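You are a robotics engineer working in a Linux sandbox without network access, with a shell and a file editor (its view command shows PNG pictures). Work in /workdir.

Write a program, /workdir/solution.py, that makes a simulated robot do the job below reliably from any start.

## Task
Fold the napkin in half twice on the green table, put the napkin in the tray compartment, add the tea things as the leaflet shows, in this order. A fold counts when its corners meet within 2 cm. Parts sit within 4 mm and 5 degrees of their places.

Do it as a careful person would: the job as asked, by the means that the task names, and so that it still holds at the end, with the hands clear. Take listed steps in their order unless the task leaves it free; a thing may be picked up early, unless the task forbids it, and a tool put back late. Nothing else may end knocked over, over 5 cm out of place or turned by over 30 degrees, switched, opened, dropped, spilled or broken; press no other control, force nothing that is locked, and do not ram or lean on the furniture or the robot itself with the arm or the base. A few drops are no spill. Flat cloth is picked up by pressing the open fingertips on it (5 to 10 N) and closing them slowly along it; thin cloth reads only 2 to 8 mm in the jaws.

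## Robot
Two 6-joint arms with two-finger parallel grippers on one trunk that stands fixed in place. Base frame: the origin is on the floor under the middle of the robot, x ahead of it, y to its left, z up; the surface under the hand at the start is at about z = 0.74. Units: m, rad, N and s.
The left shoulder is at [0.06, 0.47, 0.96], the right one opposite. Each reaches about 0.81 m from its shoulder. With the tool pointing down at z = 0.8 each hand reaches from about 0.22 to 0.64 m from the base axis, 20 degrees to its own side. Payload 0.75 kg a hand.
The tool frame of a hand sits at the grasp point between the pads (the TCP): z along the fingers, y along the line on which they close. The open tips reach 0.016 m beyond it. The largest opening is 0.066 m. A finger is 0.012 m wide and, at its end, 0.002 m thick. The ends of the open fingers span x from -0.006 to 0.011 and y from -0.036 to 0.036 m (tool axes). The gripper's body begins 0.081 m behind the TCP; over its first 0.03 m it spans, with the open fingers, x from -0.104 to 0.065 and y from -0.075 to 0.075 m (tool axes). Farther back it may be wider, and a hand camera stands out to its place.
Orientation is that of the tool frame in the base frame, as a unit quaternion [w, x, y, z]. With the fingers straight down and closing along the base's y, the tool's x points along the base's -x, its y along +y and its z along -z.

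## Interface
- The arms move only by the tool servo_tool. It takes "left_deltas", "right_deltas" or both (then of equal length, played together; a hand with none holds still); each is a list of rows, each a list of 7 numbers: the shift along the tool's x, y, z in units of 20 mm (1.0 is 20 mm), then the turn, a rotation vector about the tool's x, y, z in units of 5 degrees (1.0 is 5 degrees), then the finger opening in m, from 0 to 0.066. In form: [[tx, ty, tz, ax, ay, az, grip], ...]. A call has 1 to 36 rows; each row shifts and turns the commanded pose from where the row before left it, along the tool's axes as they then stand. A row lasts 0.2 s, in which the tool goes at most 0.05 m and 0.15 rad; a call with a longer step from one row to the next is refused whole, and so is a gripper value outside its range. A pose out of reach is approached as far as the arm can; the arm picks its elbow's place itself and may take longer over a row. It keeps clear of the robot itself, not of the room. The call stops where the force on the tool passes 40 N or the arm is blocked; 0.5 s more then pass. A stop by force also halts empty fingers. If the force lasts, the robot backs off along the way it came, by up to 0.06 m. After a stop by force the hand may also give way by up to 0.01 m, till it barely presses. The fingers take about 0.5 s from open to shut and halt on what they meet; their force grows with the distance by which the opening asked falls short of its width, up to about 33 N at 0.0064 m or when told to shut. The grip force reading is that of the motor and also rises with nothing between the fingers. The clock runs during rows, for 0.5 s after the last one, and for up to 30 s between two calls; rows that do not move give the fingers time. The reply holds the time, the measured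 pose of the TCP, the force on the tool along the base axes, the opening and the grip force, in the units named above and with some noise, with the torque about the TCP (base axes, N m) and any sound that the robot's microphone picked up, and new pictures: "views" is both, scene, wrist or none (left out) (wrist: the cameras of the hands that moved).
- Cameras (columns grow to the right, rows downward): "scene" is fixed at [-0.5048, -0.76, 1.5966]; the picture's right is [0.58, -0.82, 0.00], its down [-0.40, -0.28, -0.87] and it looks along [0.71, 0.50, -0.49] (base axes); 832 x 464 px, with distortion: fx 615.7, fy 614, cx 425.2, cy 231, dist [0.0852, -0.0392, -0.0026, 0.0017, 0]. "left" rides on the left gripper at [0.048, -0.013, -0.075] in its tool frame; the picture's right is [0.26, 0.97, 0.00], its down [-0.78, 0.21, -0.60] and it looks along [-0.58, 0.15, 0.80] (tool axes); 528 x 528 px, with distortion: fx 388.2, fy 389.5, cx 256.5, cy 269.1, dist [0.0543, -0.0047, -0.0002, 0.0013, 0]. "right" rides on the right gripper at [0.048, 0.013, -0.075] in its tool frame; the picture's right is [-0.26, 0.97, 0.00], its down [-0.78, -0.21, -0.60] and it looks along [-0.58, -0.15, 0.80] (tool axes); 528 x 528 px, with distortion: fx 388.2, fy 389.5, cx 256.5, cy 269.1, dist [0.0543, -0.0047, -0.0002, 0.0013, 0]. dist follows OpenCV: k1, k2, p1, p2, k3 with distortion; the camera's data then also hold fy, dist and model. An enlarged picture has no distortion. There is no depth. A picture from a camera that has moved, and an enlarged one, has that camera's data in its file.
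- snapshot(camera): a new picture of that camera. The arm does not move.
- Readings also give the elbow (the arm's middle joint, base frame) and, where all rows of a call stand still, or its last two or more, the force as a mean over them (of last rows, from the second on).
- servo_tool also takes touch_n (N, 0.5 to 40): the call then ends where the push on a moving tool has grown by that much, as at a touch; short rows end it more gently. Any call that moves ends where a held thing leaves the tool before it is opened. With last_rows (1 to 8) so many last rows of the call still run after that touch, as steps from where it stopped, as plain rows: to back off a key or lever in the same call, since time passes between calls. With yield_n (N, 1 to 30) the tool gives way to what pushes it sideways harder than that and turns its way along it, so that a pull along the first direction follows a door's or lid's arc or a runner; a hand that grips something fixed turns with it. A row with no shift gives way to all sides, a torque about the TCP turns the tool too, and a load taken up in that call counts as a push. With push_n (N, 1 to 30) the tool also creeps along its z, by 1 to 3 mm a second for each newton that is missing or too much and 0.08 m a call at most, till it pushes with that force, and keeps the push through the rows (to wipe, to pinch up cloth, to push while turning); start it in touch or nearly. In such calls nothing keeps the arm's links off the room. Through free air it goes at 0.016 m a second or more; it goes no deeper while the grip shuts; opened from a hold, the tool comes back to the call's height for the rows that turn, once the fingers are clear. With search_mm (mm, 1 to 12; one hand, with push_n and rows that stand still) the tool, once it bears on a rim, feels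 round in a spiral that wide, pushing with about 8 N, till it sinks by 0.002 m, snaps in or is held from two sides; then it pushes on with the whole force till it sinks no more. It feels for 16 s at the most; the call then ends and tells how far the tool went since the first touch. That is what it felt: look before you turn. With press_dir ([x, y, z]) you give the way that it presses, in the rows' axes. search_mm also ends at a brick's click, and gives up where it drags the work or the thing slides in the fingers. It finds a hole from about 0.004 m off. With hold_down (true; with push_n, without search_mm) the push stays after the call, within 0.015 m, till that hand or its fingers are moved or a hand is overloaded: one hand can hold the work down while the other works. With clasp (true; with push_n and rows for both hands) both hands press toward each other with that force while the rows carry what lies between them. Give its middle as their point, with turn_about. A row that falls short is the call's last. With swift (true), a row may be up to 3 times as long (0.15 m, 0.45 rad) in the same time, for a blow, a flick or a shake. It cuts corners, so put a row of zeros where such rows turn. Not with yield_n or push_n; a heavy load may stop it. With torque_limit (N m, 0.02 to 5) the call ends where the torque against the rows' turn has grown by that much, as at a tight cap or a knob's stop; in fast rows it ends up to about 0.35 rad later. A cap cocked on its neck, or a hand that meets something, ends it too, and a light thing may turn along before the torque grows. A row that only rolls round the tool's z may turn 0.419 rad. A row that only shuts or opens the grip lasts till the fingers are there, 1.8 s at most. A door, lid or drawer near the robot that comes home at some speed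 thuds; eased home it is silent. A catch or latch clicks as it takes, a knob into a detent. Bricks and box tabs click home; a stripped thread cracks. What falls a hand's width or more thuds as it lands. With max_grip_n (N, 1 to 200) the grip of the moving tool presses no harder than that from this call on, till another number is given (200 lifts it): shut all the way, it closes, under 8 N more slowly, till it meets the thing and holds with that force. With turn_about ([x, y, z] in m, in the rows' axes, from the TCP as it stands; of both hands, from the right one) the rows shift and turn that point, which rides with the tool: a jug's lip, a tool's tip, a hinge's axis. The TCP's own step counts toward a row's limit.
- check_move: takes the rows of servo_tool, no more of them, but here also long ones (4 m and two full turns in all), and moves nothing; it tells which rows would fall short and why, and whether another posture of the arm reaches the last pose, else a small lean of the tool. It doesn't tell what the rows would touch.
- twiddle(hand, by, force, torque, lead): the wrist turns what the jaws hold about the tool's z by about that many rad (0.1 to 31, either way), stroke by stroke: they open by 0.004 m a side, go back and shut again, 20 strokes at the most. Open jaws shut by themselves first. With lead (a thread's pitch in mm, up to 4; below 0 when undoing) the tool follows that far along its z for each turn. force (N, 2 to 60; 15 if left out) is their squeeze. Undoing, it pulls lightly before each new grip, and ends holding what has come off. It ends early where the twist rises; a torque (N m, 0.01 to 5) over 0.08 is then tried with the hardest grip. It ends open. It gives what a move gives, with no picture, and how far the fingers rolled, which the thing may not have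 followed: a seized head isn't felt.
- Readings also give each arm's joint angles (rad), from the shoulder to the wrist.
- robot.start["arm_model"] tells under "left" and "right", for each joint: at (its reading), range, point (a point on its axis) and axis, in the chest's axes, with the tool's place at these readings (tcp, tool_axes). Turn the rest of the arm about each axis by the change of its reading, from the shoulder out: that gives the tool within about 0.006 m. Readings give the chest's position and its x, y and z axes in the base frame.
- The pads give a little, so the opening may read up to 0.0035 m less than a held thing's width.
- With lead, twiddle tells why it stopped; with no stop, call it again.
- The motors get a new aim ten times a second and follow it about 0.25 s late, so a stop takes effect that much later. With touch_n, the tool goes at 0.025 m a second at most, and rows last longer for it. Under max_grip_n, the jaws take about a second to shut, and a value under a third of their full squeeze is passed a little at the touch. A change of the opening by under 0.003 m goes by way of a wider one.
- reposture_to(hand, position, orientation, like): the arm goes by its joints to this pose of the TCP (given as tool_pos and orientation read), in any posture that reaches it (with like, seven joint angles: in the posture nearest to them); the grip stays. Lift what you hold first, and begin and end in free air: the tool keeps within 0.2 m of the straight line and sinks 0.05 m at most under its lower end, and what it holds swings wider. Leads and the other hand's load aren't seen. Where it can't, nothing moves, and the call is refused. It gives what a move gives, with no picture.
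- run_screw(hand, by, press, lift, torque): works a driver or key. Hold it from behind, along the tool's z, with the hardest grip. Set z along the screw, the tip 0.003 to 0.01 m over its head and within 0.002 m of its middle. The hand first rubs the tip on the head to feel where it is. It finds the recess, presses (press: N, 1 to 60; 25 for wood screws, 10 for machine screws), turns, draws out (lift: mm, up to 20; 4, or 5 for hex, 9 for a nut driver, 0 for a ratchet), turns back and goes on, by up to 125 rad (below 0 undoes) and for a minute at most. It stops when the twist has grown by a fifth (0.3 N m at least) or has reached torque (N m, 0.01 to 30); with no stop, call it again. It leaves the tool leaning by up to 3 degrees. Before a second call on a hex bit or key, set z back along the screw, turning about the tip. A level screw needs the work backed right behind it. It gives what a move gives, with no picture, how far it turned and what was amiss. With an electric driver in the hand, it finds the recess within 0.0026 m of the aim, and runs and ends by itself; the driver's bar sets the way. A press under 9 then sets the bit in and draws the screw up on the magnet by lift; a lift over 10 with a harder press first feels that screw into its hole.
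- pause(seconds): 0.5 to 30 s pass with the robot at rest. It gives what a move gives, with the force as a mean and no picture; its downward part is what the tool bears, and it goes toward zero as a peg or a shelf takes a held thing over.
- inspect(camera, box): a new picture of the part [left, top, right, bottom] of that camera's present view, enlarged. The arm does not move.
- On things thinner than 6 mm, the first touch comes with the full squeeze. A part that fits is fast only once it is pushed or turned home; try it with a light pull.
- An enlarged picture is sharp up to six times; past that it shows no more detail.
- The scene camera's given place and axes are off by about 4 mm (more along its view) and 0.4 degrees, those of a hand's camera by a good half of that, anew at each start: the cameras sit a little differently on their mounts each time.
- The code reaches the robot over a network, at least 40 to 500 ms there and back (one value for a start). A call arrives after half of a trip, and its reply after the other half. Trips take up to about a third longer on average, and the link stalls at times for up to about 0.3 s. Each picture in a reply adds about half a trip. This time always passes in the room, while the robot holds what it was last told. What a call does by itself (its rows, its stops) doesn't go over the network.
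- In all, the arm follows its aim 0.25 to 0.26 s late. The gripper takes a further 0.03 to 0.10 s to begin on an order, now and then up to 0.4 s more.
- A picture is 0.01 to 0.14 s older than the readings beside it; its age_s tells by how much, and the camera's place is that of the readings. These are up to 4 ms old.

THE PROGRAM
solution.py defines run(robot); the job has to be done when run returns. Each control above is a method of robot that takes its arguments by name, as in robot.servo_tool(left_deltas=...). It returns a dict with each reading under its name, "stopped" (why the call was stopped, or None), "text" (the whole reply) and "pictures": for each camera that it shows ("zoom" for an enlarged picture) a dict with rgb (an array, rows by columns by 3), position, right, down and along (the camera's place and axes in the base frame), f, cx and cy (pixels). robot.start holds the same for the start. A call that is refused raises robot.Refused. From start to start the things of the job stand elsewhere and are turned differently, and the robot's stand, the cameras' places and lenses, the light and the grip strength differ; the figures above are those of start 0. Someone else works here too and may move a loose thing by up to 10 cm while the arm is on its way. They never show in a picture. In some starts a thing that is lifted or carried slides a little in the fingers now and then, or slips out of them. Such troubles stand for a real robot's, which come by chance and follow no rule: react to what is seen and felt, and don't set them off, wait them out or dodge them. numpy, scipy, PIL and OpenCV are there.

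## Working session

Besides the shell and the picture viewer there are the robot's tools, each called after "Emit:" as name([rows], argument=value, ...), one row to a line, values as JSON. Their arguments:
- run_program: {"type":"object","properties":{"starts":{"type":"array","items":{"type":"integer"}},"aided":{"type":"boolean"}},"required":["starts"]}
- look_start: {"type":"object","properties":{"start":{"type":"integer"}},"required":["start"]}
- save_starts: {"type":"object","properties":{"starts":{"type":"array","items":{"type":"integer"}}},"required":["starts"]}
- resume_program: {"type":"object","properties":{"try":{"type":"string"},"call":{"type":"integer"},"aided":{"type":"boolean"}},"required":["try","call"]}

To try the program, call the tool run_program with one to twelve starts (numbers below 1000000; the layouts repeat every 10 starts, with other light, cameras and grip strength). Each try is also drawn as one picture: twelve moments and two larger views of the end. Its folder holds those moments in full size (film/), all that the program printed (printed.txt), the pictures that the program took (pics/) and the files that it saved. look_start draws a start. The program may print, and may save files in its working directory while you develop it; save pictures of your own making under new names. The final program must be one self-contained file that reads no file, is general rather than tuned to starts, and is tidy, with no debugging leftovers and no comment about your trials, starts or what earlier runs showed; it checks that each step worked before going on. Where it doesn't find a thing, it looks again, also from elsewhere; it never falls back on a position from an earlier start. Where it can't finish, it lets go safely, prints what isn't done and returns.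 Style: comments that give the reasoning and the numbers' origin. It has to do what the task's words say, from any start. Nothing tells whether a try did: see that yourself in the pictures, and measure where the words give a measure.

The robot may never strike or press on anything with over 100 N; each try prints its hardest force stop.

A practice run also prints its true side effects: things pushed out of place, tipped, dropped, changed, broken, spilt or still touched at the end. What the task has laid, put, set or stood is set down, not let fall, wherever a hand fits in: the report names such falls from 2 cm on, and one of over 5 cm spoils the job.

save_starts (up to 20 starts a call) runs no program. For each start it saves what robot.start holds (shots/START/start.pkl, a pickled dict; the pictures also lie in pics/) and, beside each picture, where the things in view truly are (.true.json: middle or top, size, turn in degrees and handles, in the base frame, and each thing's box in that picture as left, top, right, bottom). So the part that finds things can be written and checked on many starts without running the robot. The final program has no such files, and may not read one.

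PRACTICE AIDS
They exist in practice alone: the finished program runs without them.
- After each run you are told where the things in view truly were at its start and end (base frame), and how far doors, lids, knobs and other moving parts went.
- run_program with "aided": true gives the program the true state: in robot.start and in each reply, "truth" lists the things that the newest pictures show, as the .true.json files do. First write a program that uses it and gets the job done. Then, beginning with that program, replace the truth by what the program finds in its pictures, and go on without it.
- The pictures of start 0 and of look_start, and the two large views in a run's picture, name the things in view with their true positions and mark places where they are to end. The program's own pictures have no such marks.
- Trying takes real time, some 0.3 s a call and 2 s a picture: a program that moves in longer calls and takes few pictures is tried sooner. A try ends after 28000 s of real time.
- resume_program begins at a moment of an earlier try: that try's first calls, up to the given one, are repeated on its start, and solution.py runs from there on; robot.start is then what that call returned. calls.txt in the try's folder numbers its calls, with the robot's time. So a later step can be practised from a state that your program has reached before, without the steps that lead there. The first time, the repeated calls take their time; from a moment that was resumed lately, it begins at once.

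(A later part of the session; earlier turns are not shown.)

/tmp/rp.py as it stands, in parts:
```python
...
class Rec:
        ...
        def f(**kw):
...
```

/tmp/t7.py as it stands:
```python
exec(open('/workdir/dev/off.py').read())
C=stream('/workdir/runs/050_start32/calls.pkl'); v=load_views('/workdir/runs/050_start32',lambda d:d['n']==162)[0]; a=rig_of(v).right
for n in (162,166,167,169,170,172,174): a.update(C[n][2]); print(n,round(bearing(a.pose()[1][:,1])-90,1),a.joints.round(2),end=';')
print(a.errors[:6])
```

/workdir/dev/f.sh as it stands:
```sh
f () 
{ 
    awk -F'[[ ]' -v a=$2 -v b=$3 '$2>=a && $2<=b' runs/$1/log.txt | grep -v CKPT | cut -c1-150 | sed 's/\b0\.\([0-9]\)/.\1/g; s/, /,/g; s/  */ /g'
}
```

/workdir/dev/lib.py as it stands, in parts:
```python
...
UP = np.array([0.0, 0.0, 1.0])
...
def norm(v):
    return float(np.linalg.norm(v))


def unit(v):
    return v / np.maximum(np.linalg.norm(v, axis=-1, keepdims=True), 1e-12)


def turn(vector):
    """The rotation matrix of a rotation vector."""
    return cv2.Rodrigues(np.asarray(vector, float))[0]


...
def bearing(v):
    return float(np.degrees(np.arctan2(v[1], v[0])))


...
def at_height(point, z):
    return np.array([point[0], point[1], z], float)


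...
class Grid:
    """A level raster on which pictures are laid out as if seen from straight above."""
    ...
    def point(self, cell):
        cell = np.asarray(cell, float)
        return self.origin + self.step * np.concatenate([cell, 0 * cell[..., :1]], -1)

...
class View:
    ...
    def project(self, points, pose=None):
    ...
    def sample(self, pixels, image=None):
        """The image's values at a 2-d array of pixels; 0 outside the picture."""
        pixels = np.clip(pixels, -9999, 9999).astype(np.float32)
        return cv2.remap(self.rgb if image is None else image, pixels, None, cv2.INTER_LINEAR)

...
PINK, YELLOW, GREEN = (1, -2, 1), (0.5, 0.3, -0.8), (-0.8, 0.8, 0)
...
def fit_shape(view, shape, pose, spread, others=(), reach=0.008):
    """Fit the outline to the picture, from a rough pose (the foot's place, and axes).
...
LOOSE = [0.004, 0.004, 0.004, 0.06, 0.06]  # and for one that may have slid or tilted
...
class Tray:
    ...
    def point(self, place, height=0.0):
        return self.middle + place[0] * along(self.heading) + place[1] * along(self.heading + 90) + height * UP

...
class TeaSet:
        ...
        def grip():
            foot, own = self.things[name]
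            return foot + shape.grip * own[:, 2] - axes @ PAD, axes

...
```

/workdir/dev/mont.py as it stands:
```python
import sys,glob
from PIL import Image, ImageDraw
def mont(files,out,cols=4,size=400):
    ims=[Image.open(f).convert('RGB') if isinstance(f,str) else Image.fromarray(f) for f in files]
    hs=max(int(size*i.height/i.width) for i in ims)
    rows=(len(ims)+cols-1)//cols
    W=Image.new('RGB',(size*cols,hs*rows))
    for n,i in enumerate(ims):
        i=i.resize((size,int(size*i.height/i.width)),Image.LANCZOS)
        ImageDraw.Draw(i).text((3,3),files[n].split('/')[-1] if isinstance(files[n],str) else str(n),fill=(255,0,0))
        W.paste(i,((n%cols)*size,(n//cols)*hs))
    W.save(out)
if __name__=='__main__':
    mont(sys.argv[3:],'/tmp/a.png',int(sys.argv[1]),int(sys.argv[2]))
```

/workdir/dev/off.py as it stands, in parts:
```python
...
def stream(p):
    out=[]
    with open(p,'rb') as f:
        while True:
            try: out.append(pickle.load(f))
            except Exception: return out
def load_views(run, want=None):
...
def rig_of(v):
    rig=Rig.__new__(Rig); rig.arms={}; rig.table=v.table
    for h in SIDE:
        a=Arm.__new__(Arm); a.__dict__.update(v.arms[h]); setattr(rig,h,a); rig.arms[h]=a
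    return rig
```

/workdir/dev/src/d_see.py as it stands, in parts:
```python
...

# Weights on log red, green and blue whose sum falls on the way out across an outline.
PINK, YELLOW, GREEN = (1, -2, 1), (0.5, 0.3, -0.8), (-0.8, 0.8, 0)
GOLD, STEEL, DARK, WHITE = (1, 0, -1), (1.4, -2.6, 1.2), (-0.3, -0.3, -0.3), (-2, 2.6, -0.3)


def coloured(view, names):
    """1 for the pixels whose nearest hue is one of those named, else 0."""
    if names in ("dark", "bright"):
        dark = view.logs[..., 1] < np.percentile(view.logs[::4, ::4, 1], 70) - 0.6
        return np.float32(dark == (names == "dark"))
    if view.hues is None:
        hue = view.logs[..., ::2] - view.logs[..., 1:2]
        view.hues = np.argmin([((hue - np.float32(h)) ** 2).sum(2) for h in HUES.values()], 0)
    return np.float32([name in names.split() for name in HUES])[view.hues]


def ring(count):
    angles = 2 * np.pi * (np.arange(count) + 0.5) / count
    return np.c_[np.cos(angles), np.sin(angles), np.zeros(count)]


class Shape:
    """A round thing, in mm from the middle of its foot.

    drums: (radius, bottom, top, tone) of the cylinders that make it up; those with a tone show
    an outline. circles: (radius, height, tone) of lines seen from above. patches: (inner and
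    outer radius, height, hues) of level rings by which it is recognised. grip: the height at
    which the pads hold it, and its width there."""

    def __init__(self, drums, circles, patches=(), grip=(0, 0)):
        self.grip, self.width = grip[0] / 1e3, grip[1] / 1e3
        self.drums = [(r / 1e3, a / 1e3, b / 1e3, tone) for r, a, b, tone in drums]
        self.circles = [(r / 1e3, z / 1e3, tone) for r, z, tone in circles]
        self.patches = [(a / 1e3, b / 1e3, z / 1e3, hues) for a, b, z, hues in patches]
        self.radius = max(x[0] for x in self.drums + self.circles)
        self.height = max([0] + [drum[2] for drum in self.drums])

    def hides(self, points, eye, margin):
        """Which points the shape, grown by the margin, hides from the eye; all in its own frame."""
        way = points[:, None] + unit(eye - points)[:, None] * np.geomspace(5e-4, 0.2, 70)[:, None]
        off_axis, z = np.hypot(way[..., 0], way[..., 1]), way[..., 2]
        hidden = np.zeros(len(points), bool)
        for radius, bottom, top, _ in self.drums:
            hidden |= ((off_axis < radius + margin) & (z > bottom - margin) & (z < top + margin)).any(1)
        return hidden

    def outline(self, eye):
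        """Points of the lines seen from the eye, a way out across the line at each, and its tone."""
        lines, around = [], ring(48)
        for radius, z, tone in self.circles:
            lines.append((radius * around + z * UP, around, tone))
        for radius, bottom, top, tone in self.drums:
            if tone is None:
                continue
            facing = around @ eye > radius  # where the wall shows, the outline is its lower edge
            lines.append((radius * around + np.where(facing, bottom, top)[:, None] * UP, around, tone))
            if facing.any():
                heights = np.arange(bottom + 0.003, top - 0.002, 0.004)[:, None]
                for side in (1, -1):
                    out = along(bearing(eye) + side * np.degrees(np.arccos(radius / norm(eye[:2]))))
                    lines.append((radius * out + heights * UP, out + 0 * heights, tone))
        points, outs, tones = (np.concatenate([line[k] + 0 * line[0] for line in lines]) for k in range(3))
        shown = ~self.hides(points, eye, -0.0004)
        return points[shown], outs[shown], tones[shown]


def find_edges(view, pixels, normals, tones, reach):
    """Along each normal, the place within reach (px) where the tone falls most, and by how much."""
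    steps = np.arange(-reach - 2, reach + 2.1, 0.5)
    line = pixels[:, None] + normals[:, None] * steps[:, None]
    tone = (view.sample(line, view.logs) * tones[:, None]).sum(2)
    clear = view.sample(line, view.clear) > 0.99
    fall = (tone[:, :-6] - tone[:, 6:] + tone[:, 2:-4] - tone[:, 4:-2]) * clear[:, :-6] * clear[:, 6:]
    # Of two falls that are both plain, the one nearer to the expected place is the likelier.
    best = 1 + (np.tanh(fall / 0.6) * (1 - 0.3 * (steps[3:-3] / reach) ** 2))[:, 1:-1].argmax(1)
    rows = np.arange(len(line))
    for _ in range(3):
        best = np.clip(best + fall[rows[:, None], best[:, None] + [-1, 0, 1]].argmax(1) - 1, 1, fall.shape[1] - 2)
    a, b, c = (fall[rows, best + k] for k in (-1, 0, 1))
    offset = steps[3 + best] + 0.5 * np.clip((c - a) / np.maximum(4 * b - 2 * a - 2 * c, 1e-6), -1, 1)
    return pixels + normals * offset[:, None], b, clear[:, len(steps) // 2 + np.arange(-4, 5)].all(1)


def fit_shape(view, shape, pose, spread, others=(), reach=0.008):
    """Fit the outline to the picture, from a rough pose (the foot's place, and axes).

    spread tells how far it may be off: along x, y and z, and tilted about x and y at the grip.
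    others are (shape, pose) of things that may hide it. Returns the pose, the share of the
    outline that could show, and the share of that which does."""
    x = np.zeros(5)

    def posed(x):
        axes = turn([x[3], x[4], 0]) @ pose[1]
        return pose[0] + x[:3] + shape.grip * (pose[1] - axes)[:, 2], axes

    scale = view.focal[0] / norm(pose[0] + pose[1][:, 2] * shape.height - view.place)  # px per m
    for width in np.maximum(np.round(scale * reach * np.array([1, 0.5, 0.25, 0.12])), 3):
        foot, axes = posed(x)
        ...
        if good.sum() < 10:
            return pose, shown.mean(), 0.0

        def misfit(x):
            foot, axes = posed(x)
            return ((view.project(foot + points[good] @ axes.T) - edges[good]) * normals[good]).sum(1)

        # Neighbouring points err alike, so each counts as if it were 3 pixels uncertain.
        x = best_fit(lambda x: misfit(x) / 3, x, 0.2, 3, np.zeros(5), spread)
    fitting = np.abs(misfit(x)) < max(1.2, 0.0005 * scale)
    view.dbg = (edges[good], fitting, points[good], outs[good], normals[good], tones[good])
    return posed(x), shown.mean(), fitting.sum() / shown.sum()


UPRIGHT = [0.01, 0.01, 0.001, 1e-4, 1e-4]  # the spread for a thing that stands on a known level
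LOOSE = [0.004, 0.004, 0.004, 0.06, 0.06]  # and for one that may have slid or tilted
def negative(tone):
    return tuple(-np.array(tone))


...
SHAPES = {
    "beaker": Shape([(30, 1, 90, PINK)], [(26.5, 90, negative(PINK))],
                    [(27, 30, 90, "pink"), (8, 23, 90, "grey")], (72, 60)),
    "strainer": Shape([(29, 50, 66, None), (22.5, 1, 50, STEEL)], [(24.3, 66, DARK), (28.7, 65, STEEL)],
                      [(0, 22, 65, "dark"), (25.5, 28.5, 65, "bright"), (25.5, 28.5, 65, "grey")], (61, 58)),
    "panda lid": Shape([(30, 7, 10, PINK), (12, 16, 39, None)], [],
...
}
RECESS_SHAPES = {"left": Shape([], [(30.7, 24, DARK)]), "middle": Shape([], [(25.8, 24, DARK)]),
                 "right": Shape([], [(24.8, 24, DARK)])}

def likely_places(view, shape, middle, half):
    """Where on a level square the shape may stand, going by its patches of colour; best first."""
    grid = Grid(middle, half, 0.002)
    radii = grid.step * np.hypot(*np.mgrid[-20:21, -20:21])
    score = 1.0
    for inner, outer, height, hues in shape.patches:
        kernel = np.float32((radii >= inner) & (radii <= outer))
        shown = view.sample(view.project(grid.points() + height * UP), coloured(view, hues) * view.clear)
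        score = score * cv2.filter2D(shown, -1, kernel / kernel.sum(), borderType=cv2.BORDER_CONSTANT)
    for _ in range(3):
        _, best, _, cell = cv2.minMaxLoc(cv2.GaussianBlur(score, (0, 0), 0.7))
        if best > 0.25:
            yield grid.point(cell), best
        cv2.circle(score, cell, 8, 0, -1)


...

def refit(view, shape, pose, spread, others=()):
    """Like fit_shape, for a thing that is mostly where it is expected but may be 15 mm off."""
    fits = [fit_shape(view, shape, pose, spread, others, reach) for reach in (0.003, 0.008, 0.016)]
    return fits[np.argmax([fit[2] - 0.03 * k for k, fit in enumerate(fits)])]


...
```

```bash
cd /workdir; sed -i 's/(162,166,167/(161,166,167/' /tmp/t7.py; python3 /tmp/t7.py; python3 - <<'E'
p='dev/src/d_see.py'; s=open(p).read()
s=s.replace('''    tone = (view.sample(line, view.logs) * tones[:, None]).sum(2)
    clear = view.sample(line, view.clear) > 0.99
    fall = (tone[:, :-6] - tone[:, 6:] + tone[:, 2:-4] - tone[:, 4:-2]) * clear[:, :-6] * clear[:, 6:]
''','''    logs, clear = view.sample(line, view.logs), view.sample(line, view.clear) > 0.99
    change = logs[:, :-6] - logs[:, 6:] + logs[:, 2:-4] - logs[:, 4:-2]
    size = np.linalg.norm(change - 0.75 * change.mean(2, keepdims=True), axis=2)  # hue counts more than light
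    fall = np.where(tones.any(1)[:, None], (change * tones[:, None]).sum(2), size) * clear[:, :-6] * clear[:, 6:]
''')
s=s.replace("GOLD, STEEL, DARK, WHITE = (1, 0, -1), (1.4, -2.6, 1.2), (-0.3, -0.3, -0.3), (-2, 2.6, -0.3)","GOLD, STEEL, DARK = (1, 0, -1), (1.4, -2.6, 1.2), (-0.3, -0.3, -0.3)\nANY = (0, 0, 0)                  # for shiny things, which mirror what is round them: any change")
open(p,'w').write(s)
E
cat > /tmp/t8.py <<'E'
exec(open('/workdir/dev/off.py').read())
import collections
def test(name,variants,pre='050'):
    D=[]
    for d in sorted(glob.glob('/workdir/runs/%s*'%pre)):
        F=[f for f in stream(d+'/fits.pkl') if f[2]==name and f[-1][2]>0][:7]; V={v.n:v for v in load_views(d,lambda x:x['n'] in [f[0] for f in F])}
        D+=[(V[f[0]],)+f for f in F]
    for tag,sh in variants.items():
        S=collections.defaultdict(list)
        for v,n,who,_,pose,spread,others,_ in D:
            k=who if who!='measure' else 'take' if spread[3]<.01 else 'sits'
            r=refit(v,sh,pose,spread,[(SHAPES[a],b) for a,b in others])
            S[k].append([(r[0][0]-pose[0])[2]*1e3,np.degrees(norm(r[0][1][:,2]-(UP if k=='sits' else pose[1][:,2]))),r[2]])
        print(tag,' | '.join('%s dz %.1f±%.1f t %.1f/%.1f f %.2f/%.2f'%(k[-4:],x[:,0].mean(),x[:,0].std(),x[:,1].mean(),x[:,1].max(),x[:,2].min(),x[:,2].mean()) for k,x in ((k,np.array(x)) for k,x in S.items())))
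if __name__=='__main__':
  g=dict(grip=(52,50))
  test('caddy',{'old':SHAPES['caddy'],**{'any %s'%str(x):Shape([(x[0],x[1],x[2],ANY),(x[3],x[4],48,ANY)],[],**g) for x in [(25,48,63,24.7,0),(25,48,62,24.5,0),(25,49,62,24.3,0),(25,47,62,24.5,1),(24.8,48,62,24.3,1)]}})
  g=dict(grip=(61,58))
  test('strainer',{'old':SHAPES['strainer'],'any':Shape([(29,50,65,ANY),(22.5,1,50,ANY)],[(24.3,66,DARK)],**g),'any2':Shape([(29,50,65,ANY),(22.5,1,50,ANY)],[(24.3,66,DARK),(28,66,ANY)],**g)})
  g=dict(grip=(72,60))
  test('beaker',{'old':SHAPES['beaker'],'any':Shape([(30,1,89,ANY)],[(26.5,90,ANY)],**g),'any2':Shape([(30,1,89,ANY)],[(26.5,89,ANY)],**g),'p':Shape([(30,1,89,PINK)],[(26.5,89.5,negative(PINK))],**g)})
E
python3 /tmp/t8.py
```

```text
161 28.7 [ 1.06  0.77  1.19 -0.1   1.12  0.49];166 29.0 [ 1.06  0.87  1.17 -0.1   1.02  0.49];167 29.5 [ 0.31  0.7   1.06  0.    1.15 -0.31];169 30.3 [ 0.44  0.71  1.06 -0.02  1.16 -0.19];170 29.8 [ 0.44  0.72  1.05 -0.03  1.18 -0.17];172 29.9 [ 0.44  0.84  0.86 -0.04  1.35 -0.17];174 30.1 [ 0.45  0.81  0.76 -0.03  1.48 -0.17];[-0.0233 -0.0034  0.0035  0.0529  0.0023  0.0642]
old take dz -0.5±0.6 t 0.0/0.0 f 0.64/0.73 | hold dz -0.5±0.8 t 0.5/1.0 f 0.53/0.74 | sits dz -0.2±0.9 t 3.5/5.9 f 0.41/0.47
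any (25, 48, 63, 24.7, 0) take dz -0.5±0.6 t 0.0/0.0 f 0.74/0.83 | hold dz -0.4±0.8 t 0.5/1.0 f 0.81/0.85 | sits dz -0.3±0.8 t 3.5/5.3 f 0.70/0.76
any (25, 48, 62, 24.5, 0) take dz 0.3±0.6 t 0.0/0.0 f 0.73/0.81 | hold dz 0.7±0.8 t 0.9/4.0 f 0.79/0.85 | sits dz 1.0±0.8 t 3.4/5.0 f 0.70/0.75
any (25, 49, 62, 24.3, 0) take dz 0.5±0.6 t 0.0/0.0 f 0.61/0.75 | hold dz 0.8±0.8 t 1.6/4.3 f 0.77/0.84 | sits dz 1.2±0.9 t 3.3/4.8 f 0.71/0.75
any (25, 47, 62, 24.5, 1) take dz 0.2±0.6 t 0.0/0.0 f 0.74/0.80 | hold dz 0.7±0.8 t 0.7/3.5 f 0.79/0.88 | sits dz 0.7±0.8 t 2.9/4.3 f 0.71/0.76
any (24.8, 48, 62, 24.3, 1) take dz 0.7±0.7 t 0.0/0.0 f 0.52/0.76 | hold dz 1.1±0.8 t 0.8/3.8 f 0.78/0.87 | sits dz 1.8±0.8 t 3.3/4.9 f 0.72/0.76
old take dz 0.2±0.5 t 0.0/0.0 f 0.73/0.79 | hold dz -0.7±0.8 t 1.6/2.7 f 0.68/0.79 | sits dz -0.4±1.2 t 0.3/0.5 f 0.64/0.75 | seat dz -0.0±0.1 t 0.0/0.0 f 0.79/0.86
any take dz -0.1±0.5 t 0.0/0.0 f 0.67/0.72 | hold dz -0.7±0.7 t 1.5/1.9 f 0.70/0.82 | sits dz -0.6±1.2 t 0.6/0.8 f 0.85/0.93 | seat dz -0.0±0.2 t 0.0/0.0 f 0.88/0.96
any2 take dz -0.1±0.6 t 0.0/0.0 f 0.52/0.71 | hold dz -2.4±1.4 t 1.4/2.7 f 0.39/0.71 | sits dz -0.3±1.5 t 1.5/6.2 f 0.48/0.74 | seat dz -0.0±0.1 t 0.0/0.0 f 0.35/0.72
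old take dz -0.2±0.6 t 0.0/0.0 f 0.80/0.90 | hold dz -0.2±0.9 t 0.4/0.9 f 0.77/0.90 | sits dz 0.3±0.4 t 1.1/2.1 f 0.75/0.83 | seat dz -0.1±0.1 t 0.0/0.0 f 0.76/0.82
any take dz 0.4±0.4 t 0.0/0.0 f 0.76/0.89 | hold dz 1.1±0.7 t 0.8/1.7 f 0.71/0.81 | sits dz 1.0±0.3 t 0.2/0.5 f 0.78/0.86 | seat dz 0.1±0.2 t 0.0/0.0 f 0.76/0.84
any2 take dz 0.7±0.7 t 0.0/0.0 f 0.98/0.99 | hold dz 1.3±0.8 t 0.6/1.8 f 0.67/0.92 | sits dz 1.0±0.3 t 0.3/0.5 f 0.95/0.98 | seat dz 0.2±0.2 t 0.0/0.0 f 0.92/0.97
p take dz 0.4±0.5 t 0.0/0.0 f 0.74/0.87 | hold dz 0.4±0.9 t 0.4/0.8 f 0.72/0.86 | sits dz 1.1±0.5 t 1.2/2.2 f 0.75/0.81 | seat dz 0.0±0.2 t 0.0/0.0 f 0.73/0.79
```

```bash
cd /workdir; cat > /tmp/t9.py <<'E'
exec(open('/workdir/dev/off.py').read())
ims=[]
sh=Shape([(25,47.5,63,ANY),(24.6,1,48,ANY)],[],grip=(52,50))
for s in (30,33,34):
    d='/workdir/runs/050_start%d'%s
    F=[f for f in stream(d+'/fits.pkl') if f[2]=='caddy'][2:5:2]; V={v.n:v for v in load_views(d,lambda x:x['n'] in [f[0] for f in F])}
    for f in F:
        v=V[f[0]]; r=refit(v,sh,f[3],LOOSE); fit_shape(v,sh,r[0],[1e-5]*5,(),.002); print(v.truth['green tea caddy']['tilt'],np.degrees(r[0][1][:2,2]),r[2])
        c=v.project(r[0][0]+.04*UP).astype(int); x0,y0=max(c[0]-125,0),max(c[1]-105,0); im=cv2.resize(v.rgb[y0:y0+250,x0:x0+250],None,fx=2.5,fy=2.5,interpolation=cv2.INTER_CUBIC)
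        for e,g in zip(*v.dbg[:2]): cv2.circle(im,tuple(int(x) for x in ((e-[x0,y0]+.5)*2.5-.5).round()),2,(0,0,255) if g else (255,0,0),-1)
        ims.append(np.clip(im,0,255).astype(np.uint8))
mont(ims,'/tmp/a.png',3,625)
E
python3 /tmp/t9.py; . dev/f.sh; grep -n ' in \[' runs/050*/log.txt | grep '0\.014' | head -2
```

```text
0 [-3.2194 -0.8569] 0.8404255319148937
0 [-1.0284 -2.4458] 0.776595744680851
0 [-0.9147 -2.6255] 0.8404255319148937
0 [-1.398  -3.3707] 0.723404255319149
0 [-0.1654  0.3185] 0.8526315789473684
0 [-1.179  -4.6716] 0.7127659574468085
runs/050_start35/log.txt:102:[202 390s] in [ 0.0079 -0.0007  0.0142] [-10.2  -3.6  17. ]
```

View /tmp/a.png

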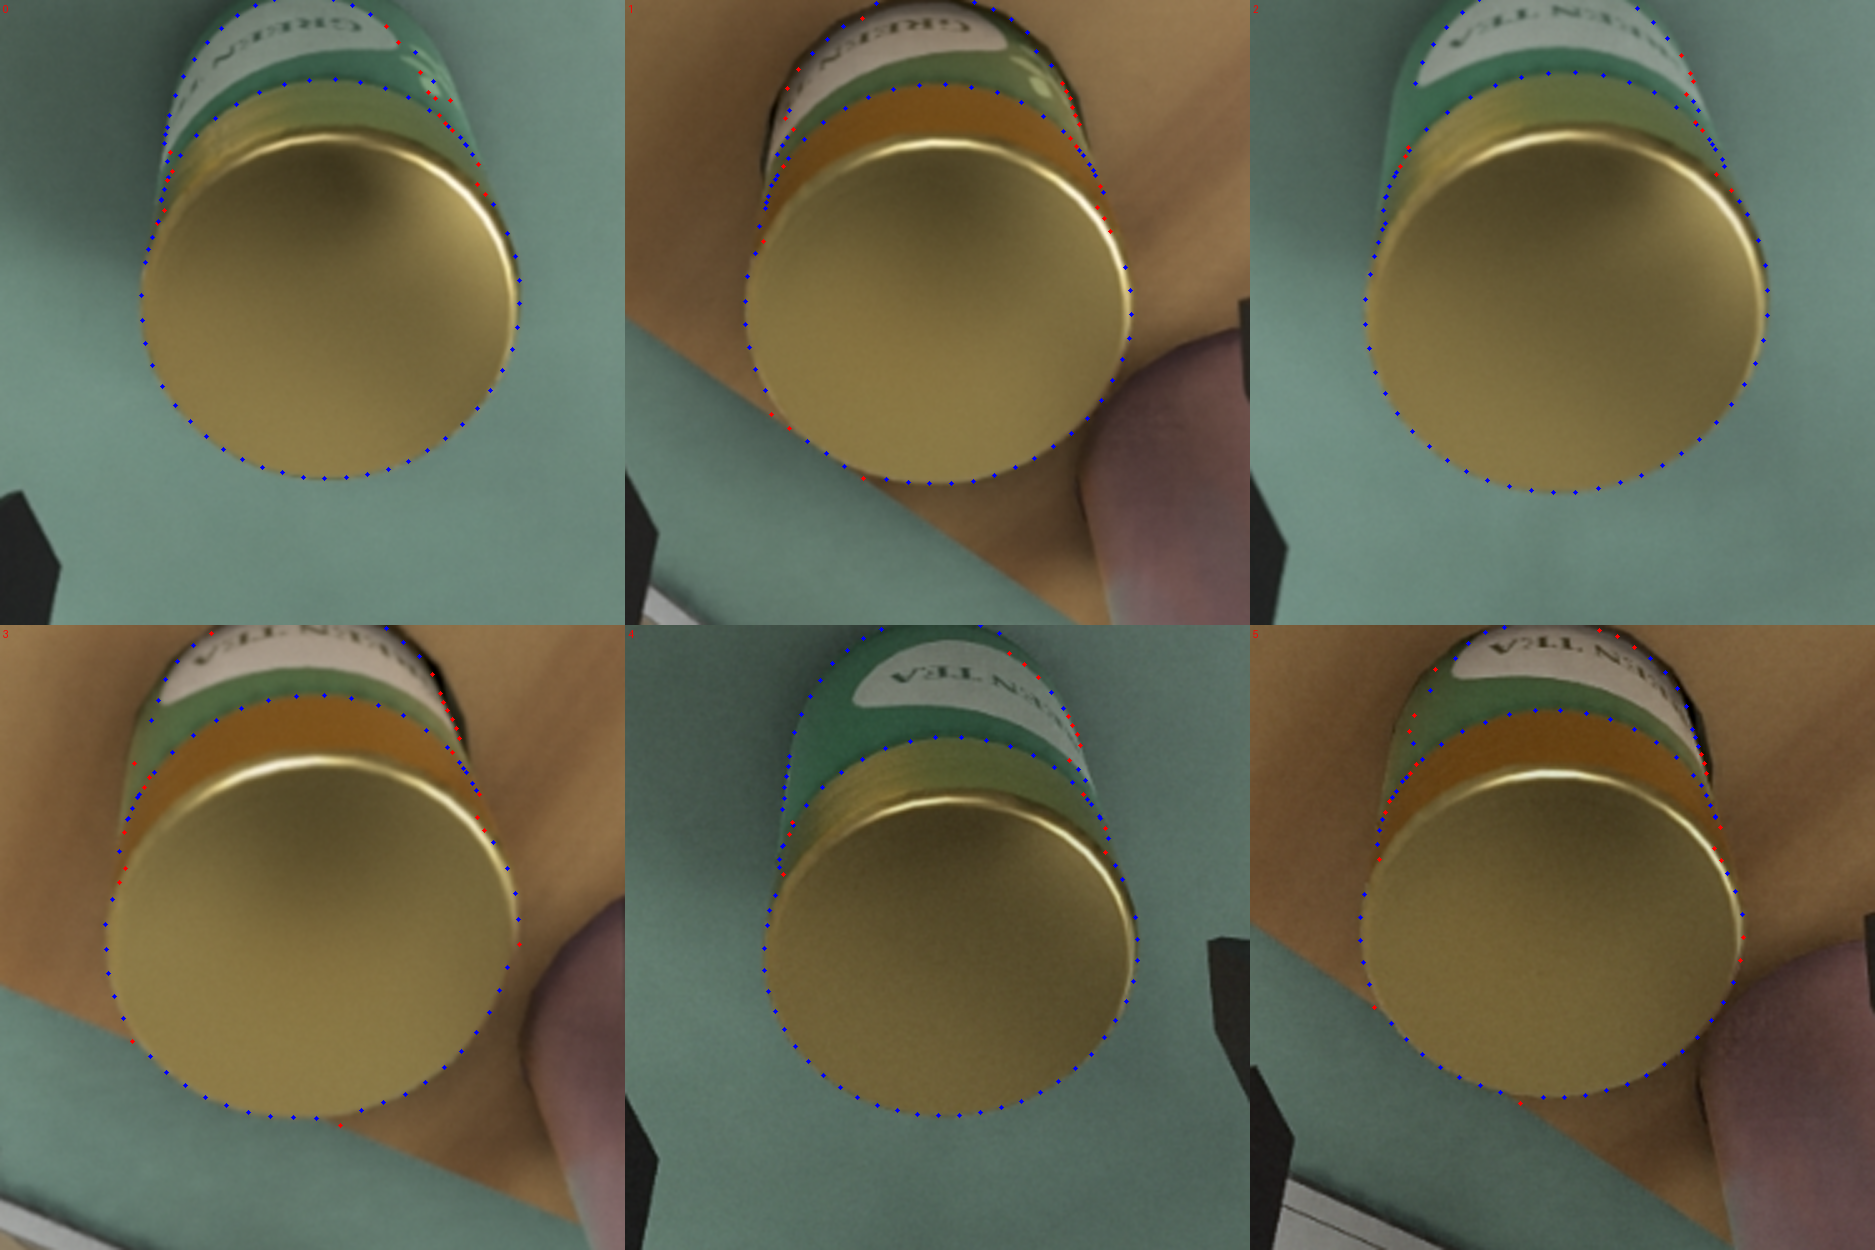

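```bash
cd /workdir; sed -i '/^if __name__/,$d' /tmp/t8.py; cp /tmp/t8.py dev/shapetest.py; cat > /tmp/t10.py <<'E'
exec(open('/workdir/dev/shapetest.py').read())
g=dict(grip=(52,50))
test('caddy',{str(x[:5])+str(x[5] is None):Shape([(x[0],x[1],x[2],ANY),(x[3],x[4],48,x[5])],[],**g) for x in [(25,47.5,62.5,24.5,1,None),(25,46.5,62.5,24.5,1,None),(25,48.5,62.5,24.5,1,None),(25,47.5,62.5,24.5,1,GREEN),(25,46.5,62.5,24.8,1,GREEN)]})
g=dict(grip=(72,60))
test('beaker',{'any3':Shape([(30,1,90,ANY)],[(26.5,90,ANY)],**g),'any4':Shape([(30,2,90,ANY)],[(26.5,90,ANY)],**g)})
g=dict(grip=(61,58))
test('strainer',{str(x):Shape([(29,x[0],x[1],ANY),(x[2],1,50,ANY)],[(x[3],x[4],DARK)],**g) for x in [(50,65,22.5,24.3,65),(50,65,22,24.5,65),(49,64.5,23,24.3,65.5),(50,65,21.5,24,65)]})
g=dict(grip=(28,24))
test('panda lid',{'old':SHAPES['panda lid'],'any':Shape([(30,7.5,10,ANY),(12,16,39,None)],[],**g)})
E
python3 /tmp/t10.py
```

```text
(25, 47.5, 62.5, 24.5, 1)True take dz -0.1±0.6 t 0.0/0.0 f 0.94/0.97 | hold dz 0.4±0.6 t 0.9/5.9 f 0.62/0.96 | sits dz 0.5±0.9 t 1.4/4.5 f 0.85/0.89
(25, 46.5, 62.5, 24.5, 1)True take dz -0.4±0.5 t 0.0/0.0 f 0.93/0.96 | hold dz 0.3±0.6 t 1.2/6.0 f 0.66/0.96 | sits dz 0.2±0.8 t 1.4/4.1 f 0.87/0.90
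(25, 48.5, 62.5, 24.5, 1)True take dz 0.0±0.5 t 0.0/0.0 f 0.91/0.96 | hold dz 0.5±0.6 t 1.2/6.0 f 0.64/0.96 | sits dz 0.7±0.9 t 1.5/4.7 f 0.85/0.89
(25, 47.5, 62.5, 24.5, 1)False take dz -0.1±0.6 t 0.0/0.0 f 0.66/0.75 | hold dz 0.2±0.8 t 0.4/1.0 f 0.68/0.76 | sits dz 0.4±0.8 t 2.5/5.1 f 0.58/0.65
(25, 46.5, 62.5, 24.8, 1)False take dz -0.3±0.5 t 0.0/0.0 f 0.65/0.72 | hold dz 0.0±0.9 t 0.6/1.3 f 0.68/0.79 | sits dz 0.1±0.8 t 2.9/5.1 f 0.59/0.65
any3 take dz -0.1±0.7 t 0.0/0.0 f 0.94/0.99 | hold dz 0.2±0.7 t 0.5/1.5 f 0.67/0.92 | sits dz 0.0±0.3 t 0.3/0.5 f 0.95/0.97 | seat dz -0.1±0.2 t 0.0/0.0 f 0.94/0.97
any4 take dz -0.1±0.7 t 0.0/0.0 f 0.98/0.99 | hold dz 0.2±0.7 t 0.5/1.5 f 0.67/0.92 | sits dz 0.0±0.3 t 0.3/0.5 f 0.95/0.98 | seat dz -0.1±0.2 t 0.0/0.0 f 0.95/0.97
(50, 65, 22.5, 24.3, 65) take dz 0.1±0.4 t 0.0/0.0 f 0.50/0.63 | hold dz -0.0±0.8 t 1.4/1.8 f 0.59/0.76 | sits dz 0.0±1.2 t 0.4/0.8 f 0.83/0.88 | seat dz -0.0±0.1 t 0.0/0.0 f 0.71/0.85
(50, 65, 22, 24.5, 65) take dz -0.2±0.6 t 0.0/0.0 f 0.60/0.70 | hold dz -0.2±0.8 t 0.8/1.3 f 0.69/0.80 | sits dz -0.5±1.2 t 0.7/1.1 f 0.79/0.91 | seat dz -0.2±0.1 t 0.0/0.0 f 0.68/0.87
(49, 64.5, 23, 24.3, 65.5) take dz 0.1±0.5 t 0.0/0.0 f 0.57/0.72 | hold dz -0.4±0.7 t 1.9/2.3 f 0.69/0.81 | sits dz -0.1±1.1 t 0.6/0.9 f 0.90/0.94 | seat dz 0.0±0.2 t 0.0/0.0 f 0.90/0.96
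(50, 65, 21.5, 24, 65) take dz 0.3±0.4 t 0.0/0.0 f 0.46/0.58 | hold dz 0.6±0.7 t 0.6/2.0 f 0.57/0.70 | sits dz 0.6±1.1 t 0.7/1.3 f 0.75/0.82 | seat dz 0.0±0.1 t 0.0/0.0 f 0.71/0.75
old take dz 0.4±0.4 t 0.0/0.0 f 0.94/0.98 | hold dz 0.2±0.7 t 0.5/1.0 f 1.00/1.00 | sits dz 0.7±0.2 t 0.4/0.5 f 0.94/0.98
any take dz 0.3±0.4 t 0.0/0.0 f 1.00/1.00 | hold dz -0.1±0.6 t 0.4/0.8 f 0.96/0.99 | sits dz 0.4±0.2 t 0.3/0.8 f 0.96/0.98
```

```bash
cd /workdir; python3 - <<'E'
p='dev/src/d_see.py'; s=open(p).read()
a=s.index('# Weights on log red'); b=s.index('def coloured')
s=s[:a]+'''# Tones: weights on log red, green and blue whose sum falls on the way out across an outline.
# Glossy things mirror what is round them, so on most outlines any change of colour counts.
GREEN, DARK, ANY = (-0.8, 0.8, 0), (-0.3, -0.3, -0.3), (0, 0, 0)

# How far a rough pose may be off along x, y, z (m) and about them (rad).
STANDING = [0.01, 0.01, 0.001, 1e-4, 1e-4, 1e-4]
UPRIGHT = [0.01, 0.01, 0.01, 1e-4, 1e-4, 1e-4]
LOOSE = [0.004, 0.004, 0.004, 0.06, 0.06, 1e-4]
FALLEN = [0.02, 0.02, 0.004, 0.05, 0.05, 0.3]


'''+s[b:]
a=s.index('class Shape'); b=s.index('    def hides')
s=s[:a]+'''class Shape:
    """A round thing, given in mm from the middle of its foot.

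    drums: (radius, bottom, top, tone) of the cylinders that make it up; those with a tone show
    an outline. circles: (radius, height, tone) of lines seen from above. patches: (inner and
    outer radius, height, hues) of level rings by which it is recognised standing. grips: the
    (height, width) where the pads hold it, standing and fallen. fallen: its tilt and hues then."""

    def __init__(self, drums, circles, patches=(), grips=((0, 0),), fallen=(90, "")):
        self.drums = [(r / 1e3, a / 1e3, b / 1e3, tone) for r, a, b, tone in drums]
        self.circles = [(r / 1e3, z / 1e3, tone) for r, z, tone in circles]
        self.patches = [(a / 1e3, b / 1e3, z / 1e3, hues) for a, b, z, hues in patches]
        self.grips, self.fallen = np.array(grips) / 1e3, fallen
        self.grip, self.width = self.grips[0]
        self.radius = max(x[0] for x in self.drums + self.circles)

    def points(self, pose):
        """Points round all its edges."""
        return pose[0] + np.concatenate([r * ring(16) + z * UP for r, *ends, _ in self.drums for z in ends]) @ pose[1].T

'''+s[b:]
s=s.replace('''            facing = around @ eye > radius  # where the wall shows, the outline is its lower edge
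            lines.append((radius * around + np.where(facing, bottom, top)[:, None] * UP, around, tone))
''','''            # An edge belongs to the outline where either the wall shows or the end, but not both.
            facing = around @ eye > radius
            for z, end_shows in ((bottom, eye[2] < bottom), (top, eye[2] > top)):
                edge = around[facing != end_shows]
                lines.append((radius * edge + z * UP, edge, tone))
''')
s=s.replace('''from a rough pose (the foot's place, and axes).

    spread tells how far it may be off: along x, y and z, and tilted about x and y at the grip.
''','''from a rough pose (foot, axes) that may be off by spread.

''')
s=s.replace('x = np.zeros(5)','x = np.zeros(6)').replace('turn([x[3], x[4], 0])','turn(x[3:])').replace('np.zeros(5), spread','np.zeros(6), spread')
a=s.index('UPRIGHT = [0.01, 0.01, 0.001, 1e-4, 1e-4]  #'); b=s.index('RECESS_SHAPES')
s=s[:a]+'''# The tea things and the tray's recesses, measured in close pictures.
SHAPES = {
    "beaker": Shape([(30, 2, 90, ANY)], [(26.5, 90, ANY)],
                    [(27, 30, 90, "pink"), (8, 23, 90, "grey")], [(72, 60), (52, 60)], (90, "pink")),
    "strainer": Shape([(29, 49.5, 65, ANY), (22, 1, 50, ANY)], [(24.5, 65.5, DARK)],
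                      [(0, 22, 65, "dark"), (25.5, 28.5, 65, "bright"), (25.5, 28.5, 65, "grey")],
                      [(61, 58), (57, 58)], (81, "grey")),
    "panda lid": Shape([(30, 7.5, 10, ANY), (23, 0, 7.5, None), (12, 16, 39, None)], [],
                       [(17, 28, 9, "pink"), (0, 9, 27, "grey")], [(28, 24), (9, 60)], (130, "pink")),
    "caddy": Shape([(25, 47.5, 62.5, ANY), (24.5, 1, 48, GREEN)], [],
                   [(0, 12, 63, "gold wood"), (16, 23, 63, "gold wood")], [(52, 50), (36, 49)],
                   (90, "green lime gold")),
    "sugar pot": Shape([(24, 2, 52, ANY)], [(20.5, 52, ANY)],
                       [(21, 24, 52, "yellow gold"), (0, 17, 52, "grey")], [(41, 48), (32, 48)],
                       (90, "yellow gold")),
    "sugar lid": Shape([(24, 5.5, 8, ANY), (19, 0, 5.5, None), (8.7, 23, 26, ANY), (5, 8, 30, None)], [],
                       [(12, 22, 8, "yellow gold"), (0, 6, 25, "lime green")], [(26, 17), (7, 48)],
                       (130, "yellow gold")),
}
'''+s[b:]
a=s.index('def likely_places'); b=s.index('def refit')
s=s[:a]+'''def peaks(grid, score, least):
    """The places and heights of a score's three highest peaks, as far as they pass least."""
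    for _ in range(3):
        _, best, _, cell = cv2.minMaxLoc(score)
        if best > least:
            yield grid.point(cell), best
        cv2.circle(score, cell, round(0.025 / grid.step), 0, -1)


def find_standing(view, shape, middle, spread=STANDING):
    """Poses, each with how sure it is, in which the view shows the shape standing on a level."""
    grid = Grid(middle, 0.34, 0.002)
    radii = grid.step * np.hypot(*np.mgrid[-20:21, -20:21])
    score = 1.0
    for inner, outer, height, hues in shape.patches:
        kernel = np.float32((radii >= inner) & (radii <= outer))
        shown = view.sample(view.project(grid.points() + height * UP), coloured(view, hues) * view.clear)
        score = score * cv2.filter2D(shown, -1, kernel / kernel.sum(), borderType=cv2.BORDER_CONSTANT)
    for place, height in peaks(grid, cv2.GaussianBlur(score, (0, 0), 0.7), 0.15):
        pose, shown, fit = fit_shape(view, shape, (place, np.eye(3)), spread, reach=0.005)
        NOTE2(pose, height, shown, fit)
        if shown > 0.4 and fit > 0.55:
            yield height * fit, pose


def find_fallen(view, shape, middle):
    """Poses, each with how sure it is, in which the view shows the shape fallen over on a level."""
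    tilt, hues = shape.fallen
    tilted = turn([0, np.radians(tilt), 0])
    bulk = np.mean([z for drum in shape.drums[:2] for z in drum[1:3]]) * tilted[:, 2]
    grid = Grid(middle - shape.points((-bulk, tilted))[:, 2].min() * UP, 0.34, 0.002)
    shown = view.sample(view.project(grid.points()), coloured(view, hues) * view.clear)
    # A blot of its colour about 5 cm across, with another colour round it.
    for place, _ in peaks(grid, cv2.GaussianBlur(shown, (0, 0), 8) - cv2.GaussianBlur(shown, (0, 0), 20), 0.3):
        for heading in range(0, 360, 20):
            spin = turn(UP * np.radians(heading))
            pose, shown, fit = fit_shape(view, shape, (place - spin @ bulk, spin @ tilted), FALLEN, reach=0.012)
            NOTE2(pose, _, shown, fit)
            if shown > 0.7 and fit > 0.65:
                yield fit * shown, pose


'''+s[b:]
open(p,'w').write(s)
E
cat >> dev/dbg.py <<'E'
def NOTE2(*a): pass
E
cat > /tmp/t11.py <<'E'
exec(open('/workdir/dev/off.py').read())
import collections,time
TN=dict(zip(SHAPES,['pink tea beaker','steel tea strainer','panda lid','green tea caddy','yellow sugar pot','yellow sugar lid']))
R=collections.defaultdict(list); got=[]
def NOTE2(*a): got.append(a)
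for d in sorted(glob.glob('/workdir/runs/050*')):
    for v in load_views(d,lambda x:x['caller'][-1]=='survey')[:12]:
        a=rig_of(v).arms[v.camera]; p,r=a.pose(); m=at_height(p+.15*unit(at_height(-r[:,0],0)),v.table)
        for n,sh in SHAPES.items():
            got.clear(); list(find_standing(v,sh,m)); T=at_height(v.truth[TN[n]]['centre'],v.table); first=True
            for pose,h,s,f in got:
                ok=norm(pose[0]-T)<.018
                if s>.4 and (first or not ok) and not (norm(pose[0]-T)<.1 and T[1]<-.03): R[n,ok].append((h,f))
                first&=not ok
        if d.endswith('36') and v.n>131:
            got.clear(); t0=time.time(); list(find_fallen(v,SHAPES['strainer'],m)); got.sort(key=lambda g:-g[3])
            print(v.n,'%.1fs'%(time.time()-t0),[(g[0][0].round(2)[:2].tolist(),round(bearing(g[0][1][:,2])),*[int(x*100) for x in g[1:]]) for g in got[:5:2]])
for k,x in sorted(R.items()):
    x=(np.array(x)*100).astype(int); x=x[np.argsort(x[:,1])]; print(k,len(x),' '.join('%d/%d'%tuple(y) for y in (x[:9] if k[1] else x[-7:])),'med',np.median(x,0))
E
python3 /tmp/t11.py
```

```text
Traceback (most recent call last):
  File "/tmp/t11.py", line 10, in <module>
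    got.clear(); list(find_standing(v,sh,m)); T=at_height(v.truth[TN[n]]['centre'],v.table); first=True
                 ~~~~^^^^^^^^^^^^^^^^^^^^^^^
  File "/workdir/dev/src/d_see.py", line 191, in find_standing
    pose, shown, fit = fit_shape(view, shape, (place, np.eye(3)), spread, reach=0.005)
                       ~~~~~~~~~^^^^^^^^^^^^^^^^^^^^^^^^^^^^^^^^^^^^^^^^^^^^^^^^^^^^^^
  File "/workdir/dev/src/d_see.py", line 119, in fit_shape
    scale = view.focal[0] / norm(pose[0] + pose[1][:, 2] * shape.height - view.place)  # px per m
                                                           ^^^^^^^^^^^^
AttributeError: 'Shape' object has no attribute 'height'
```

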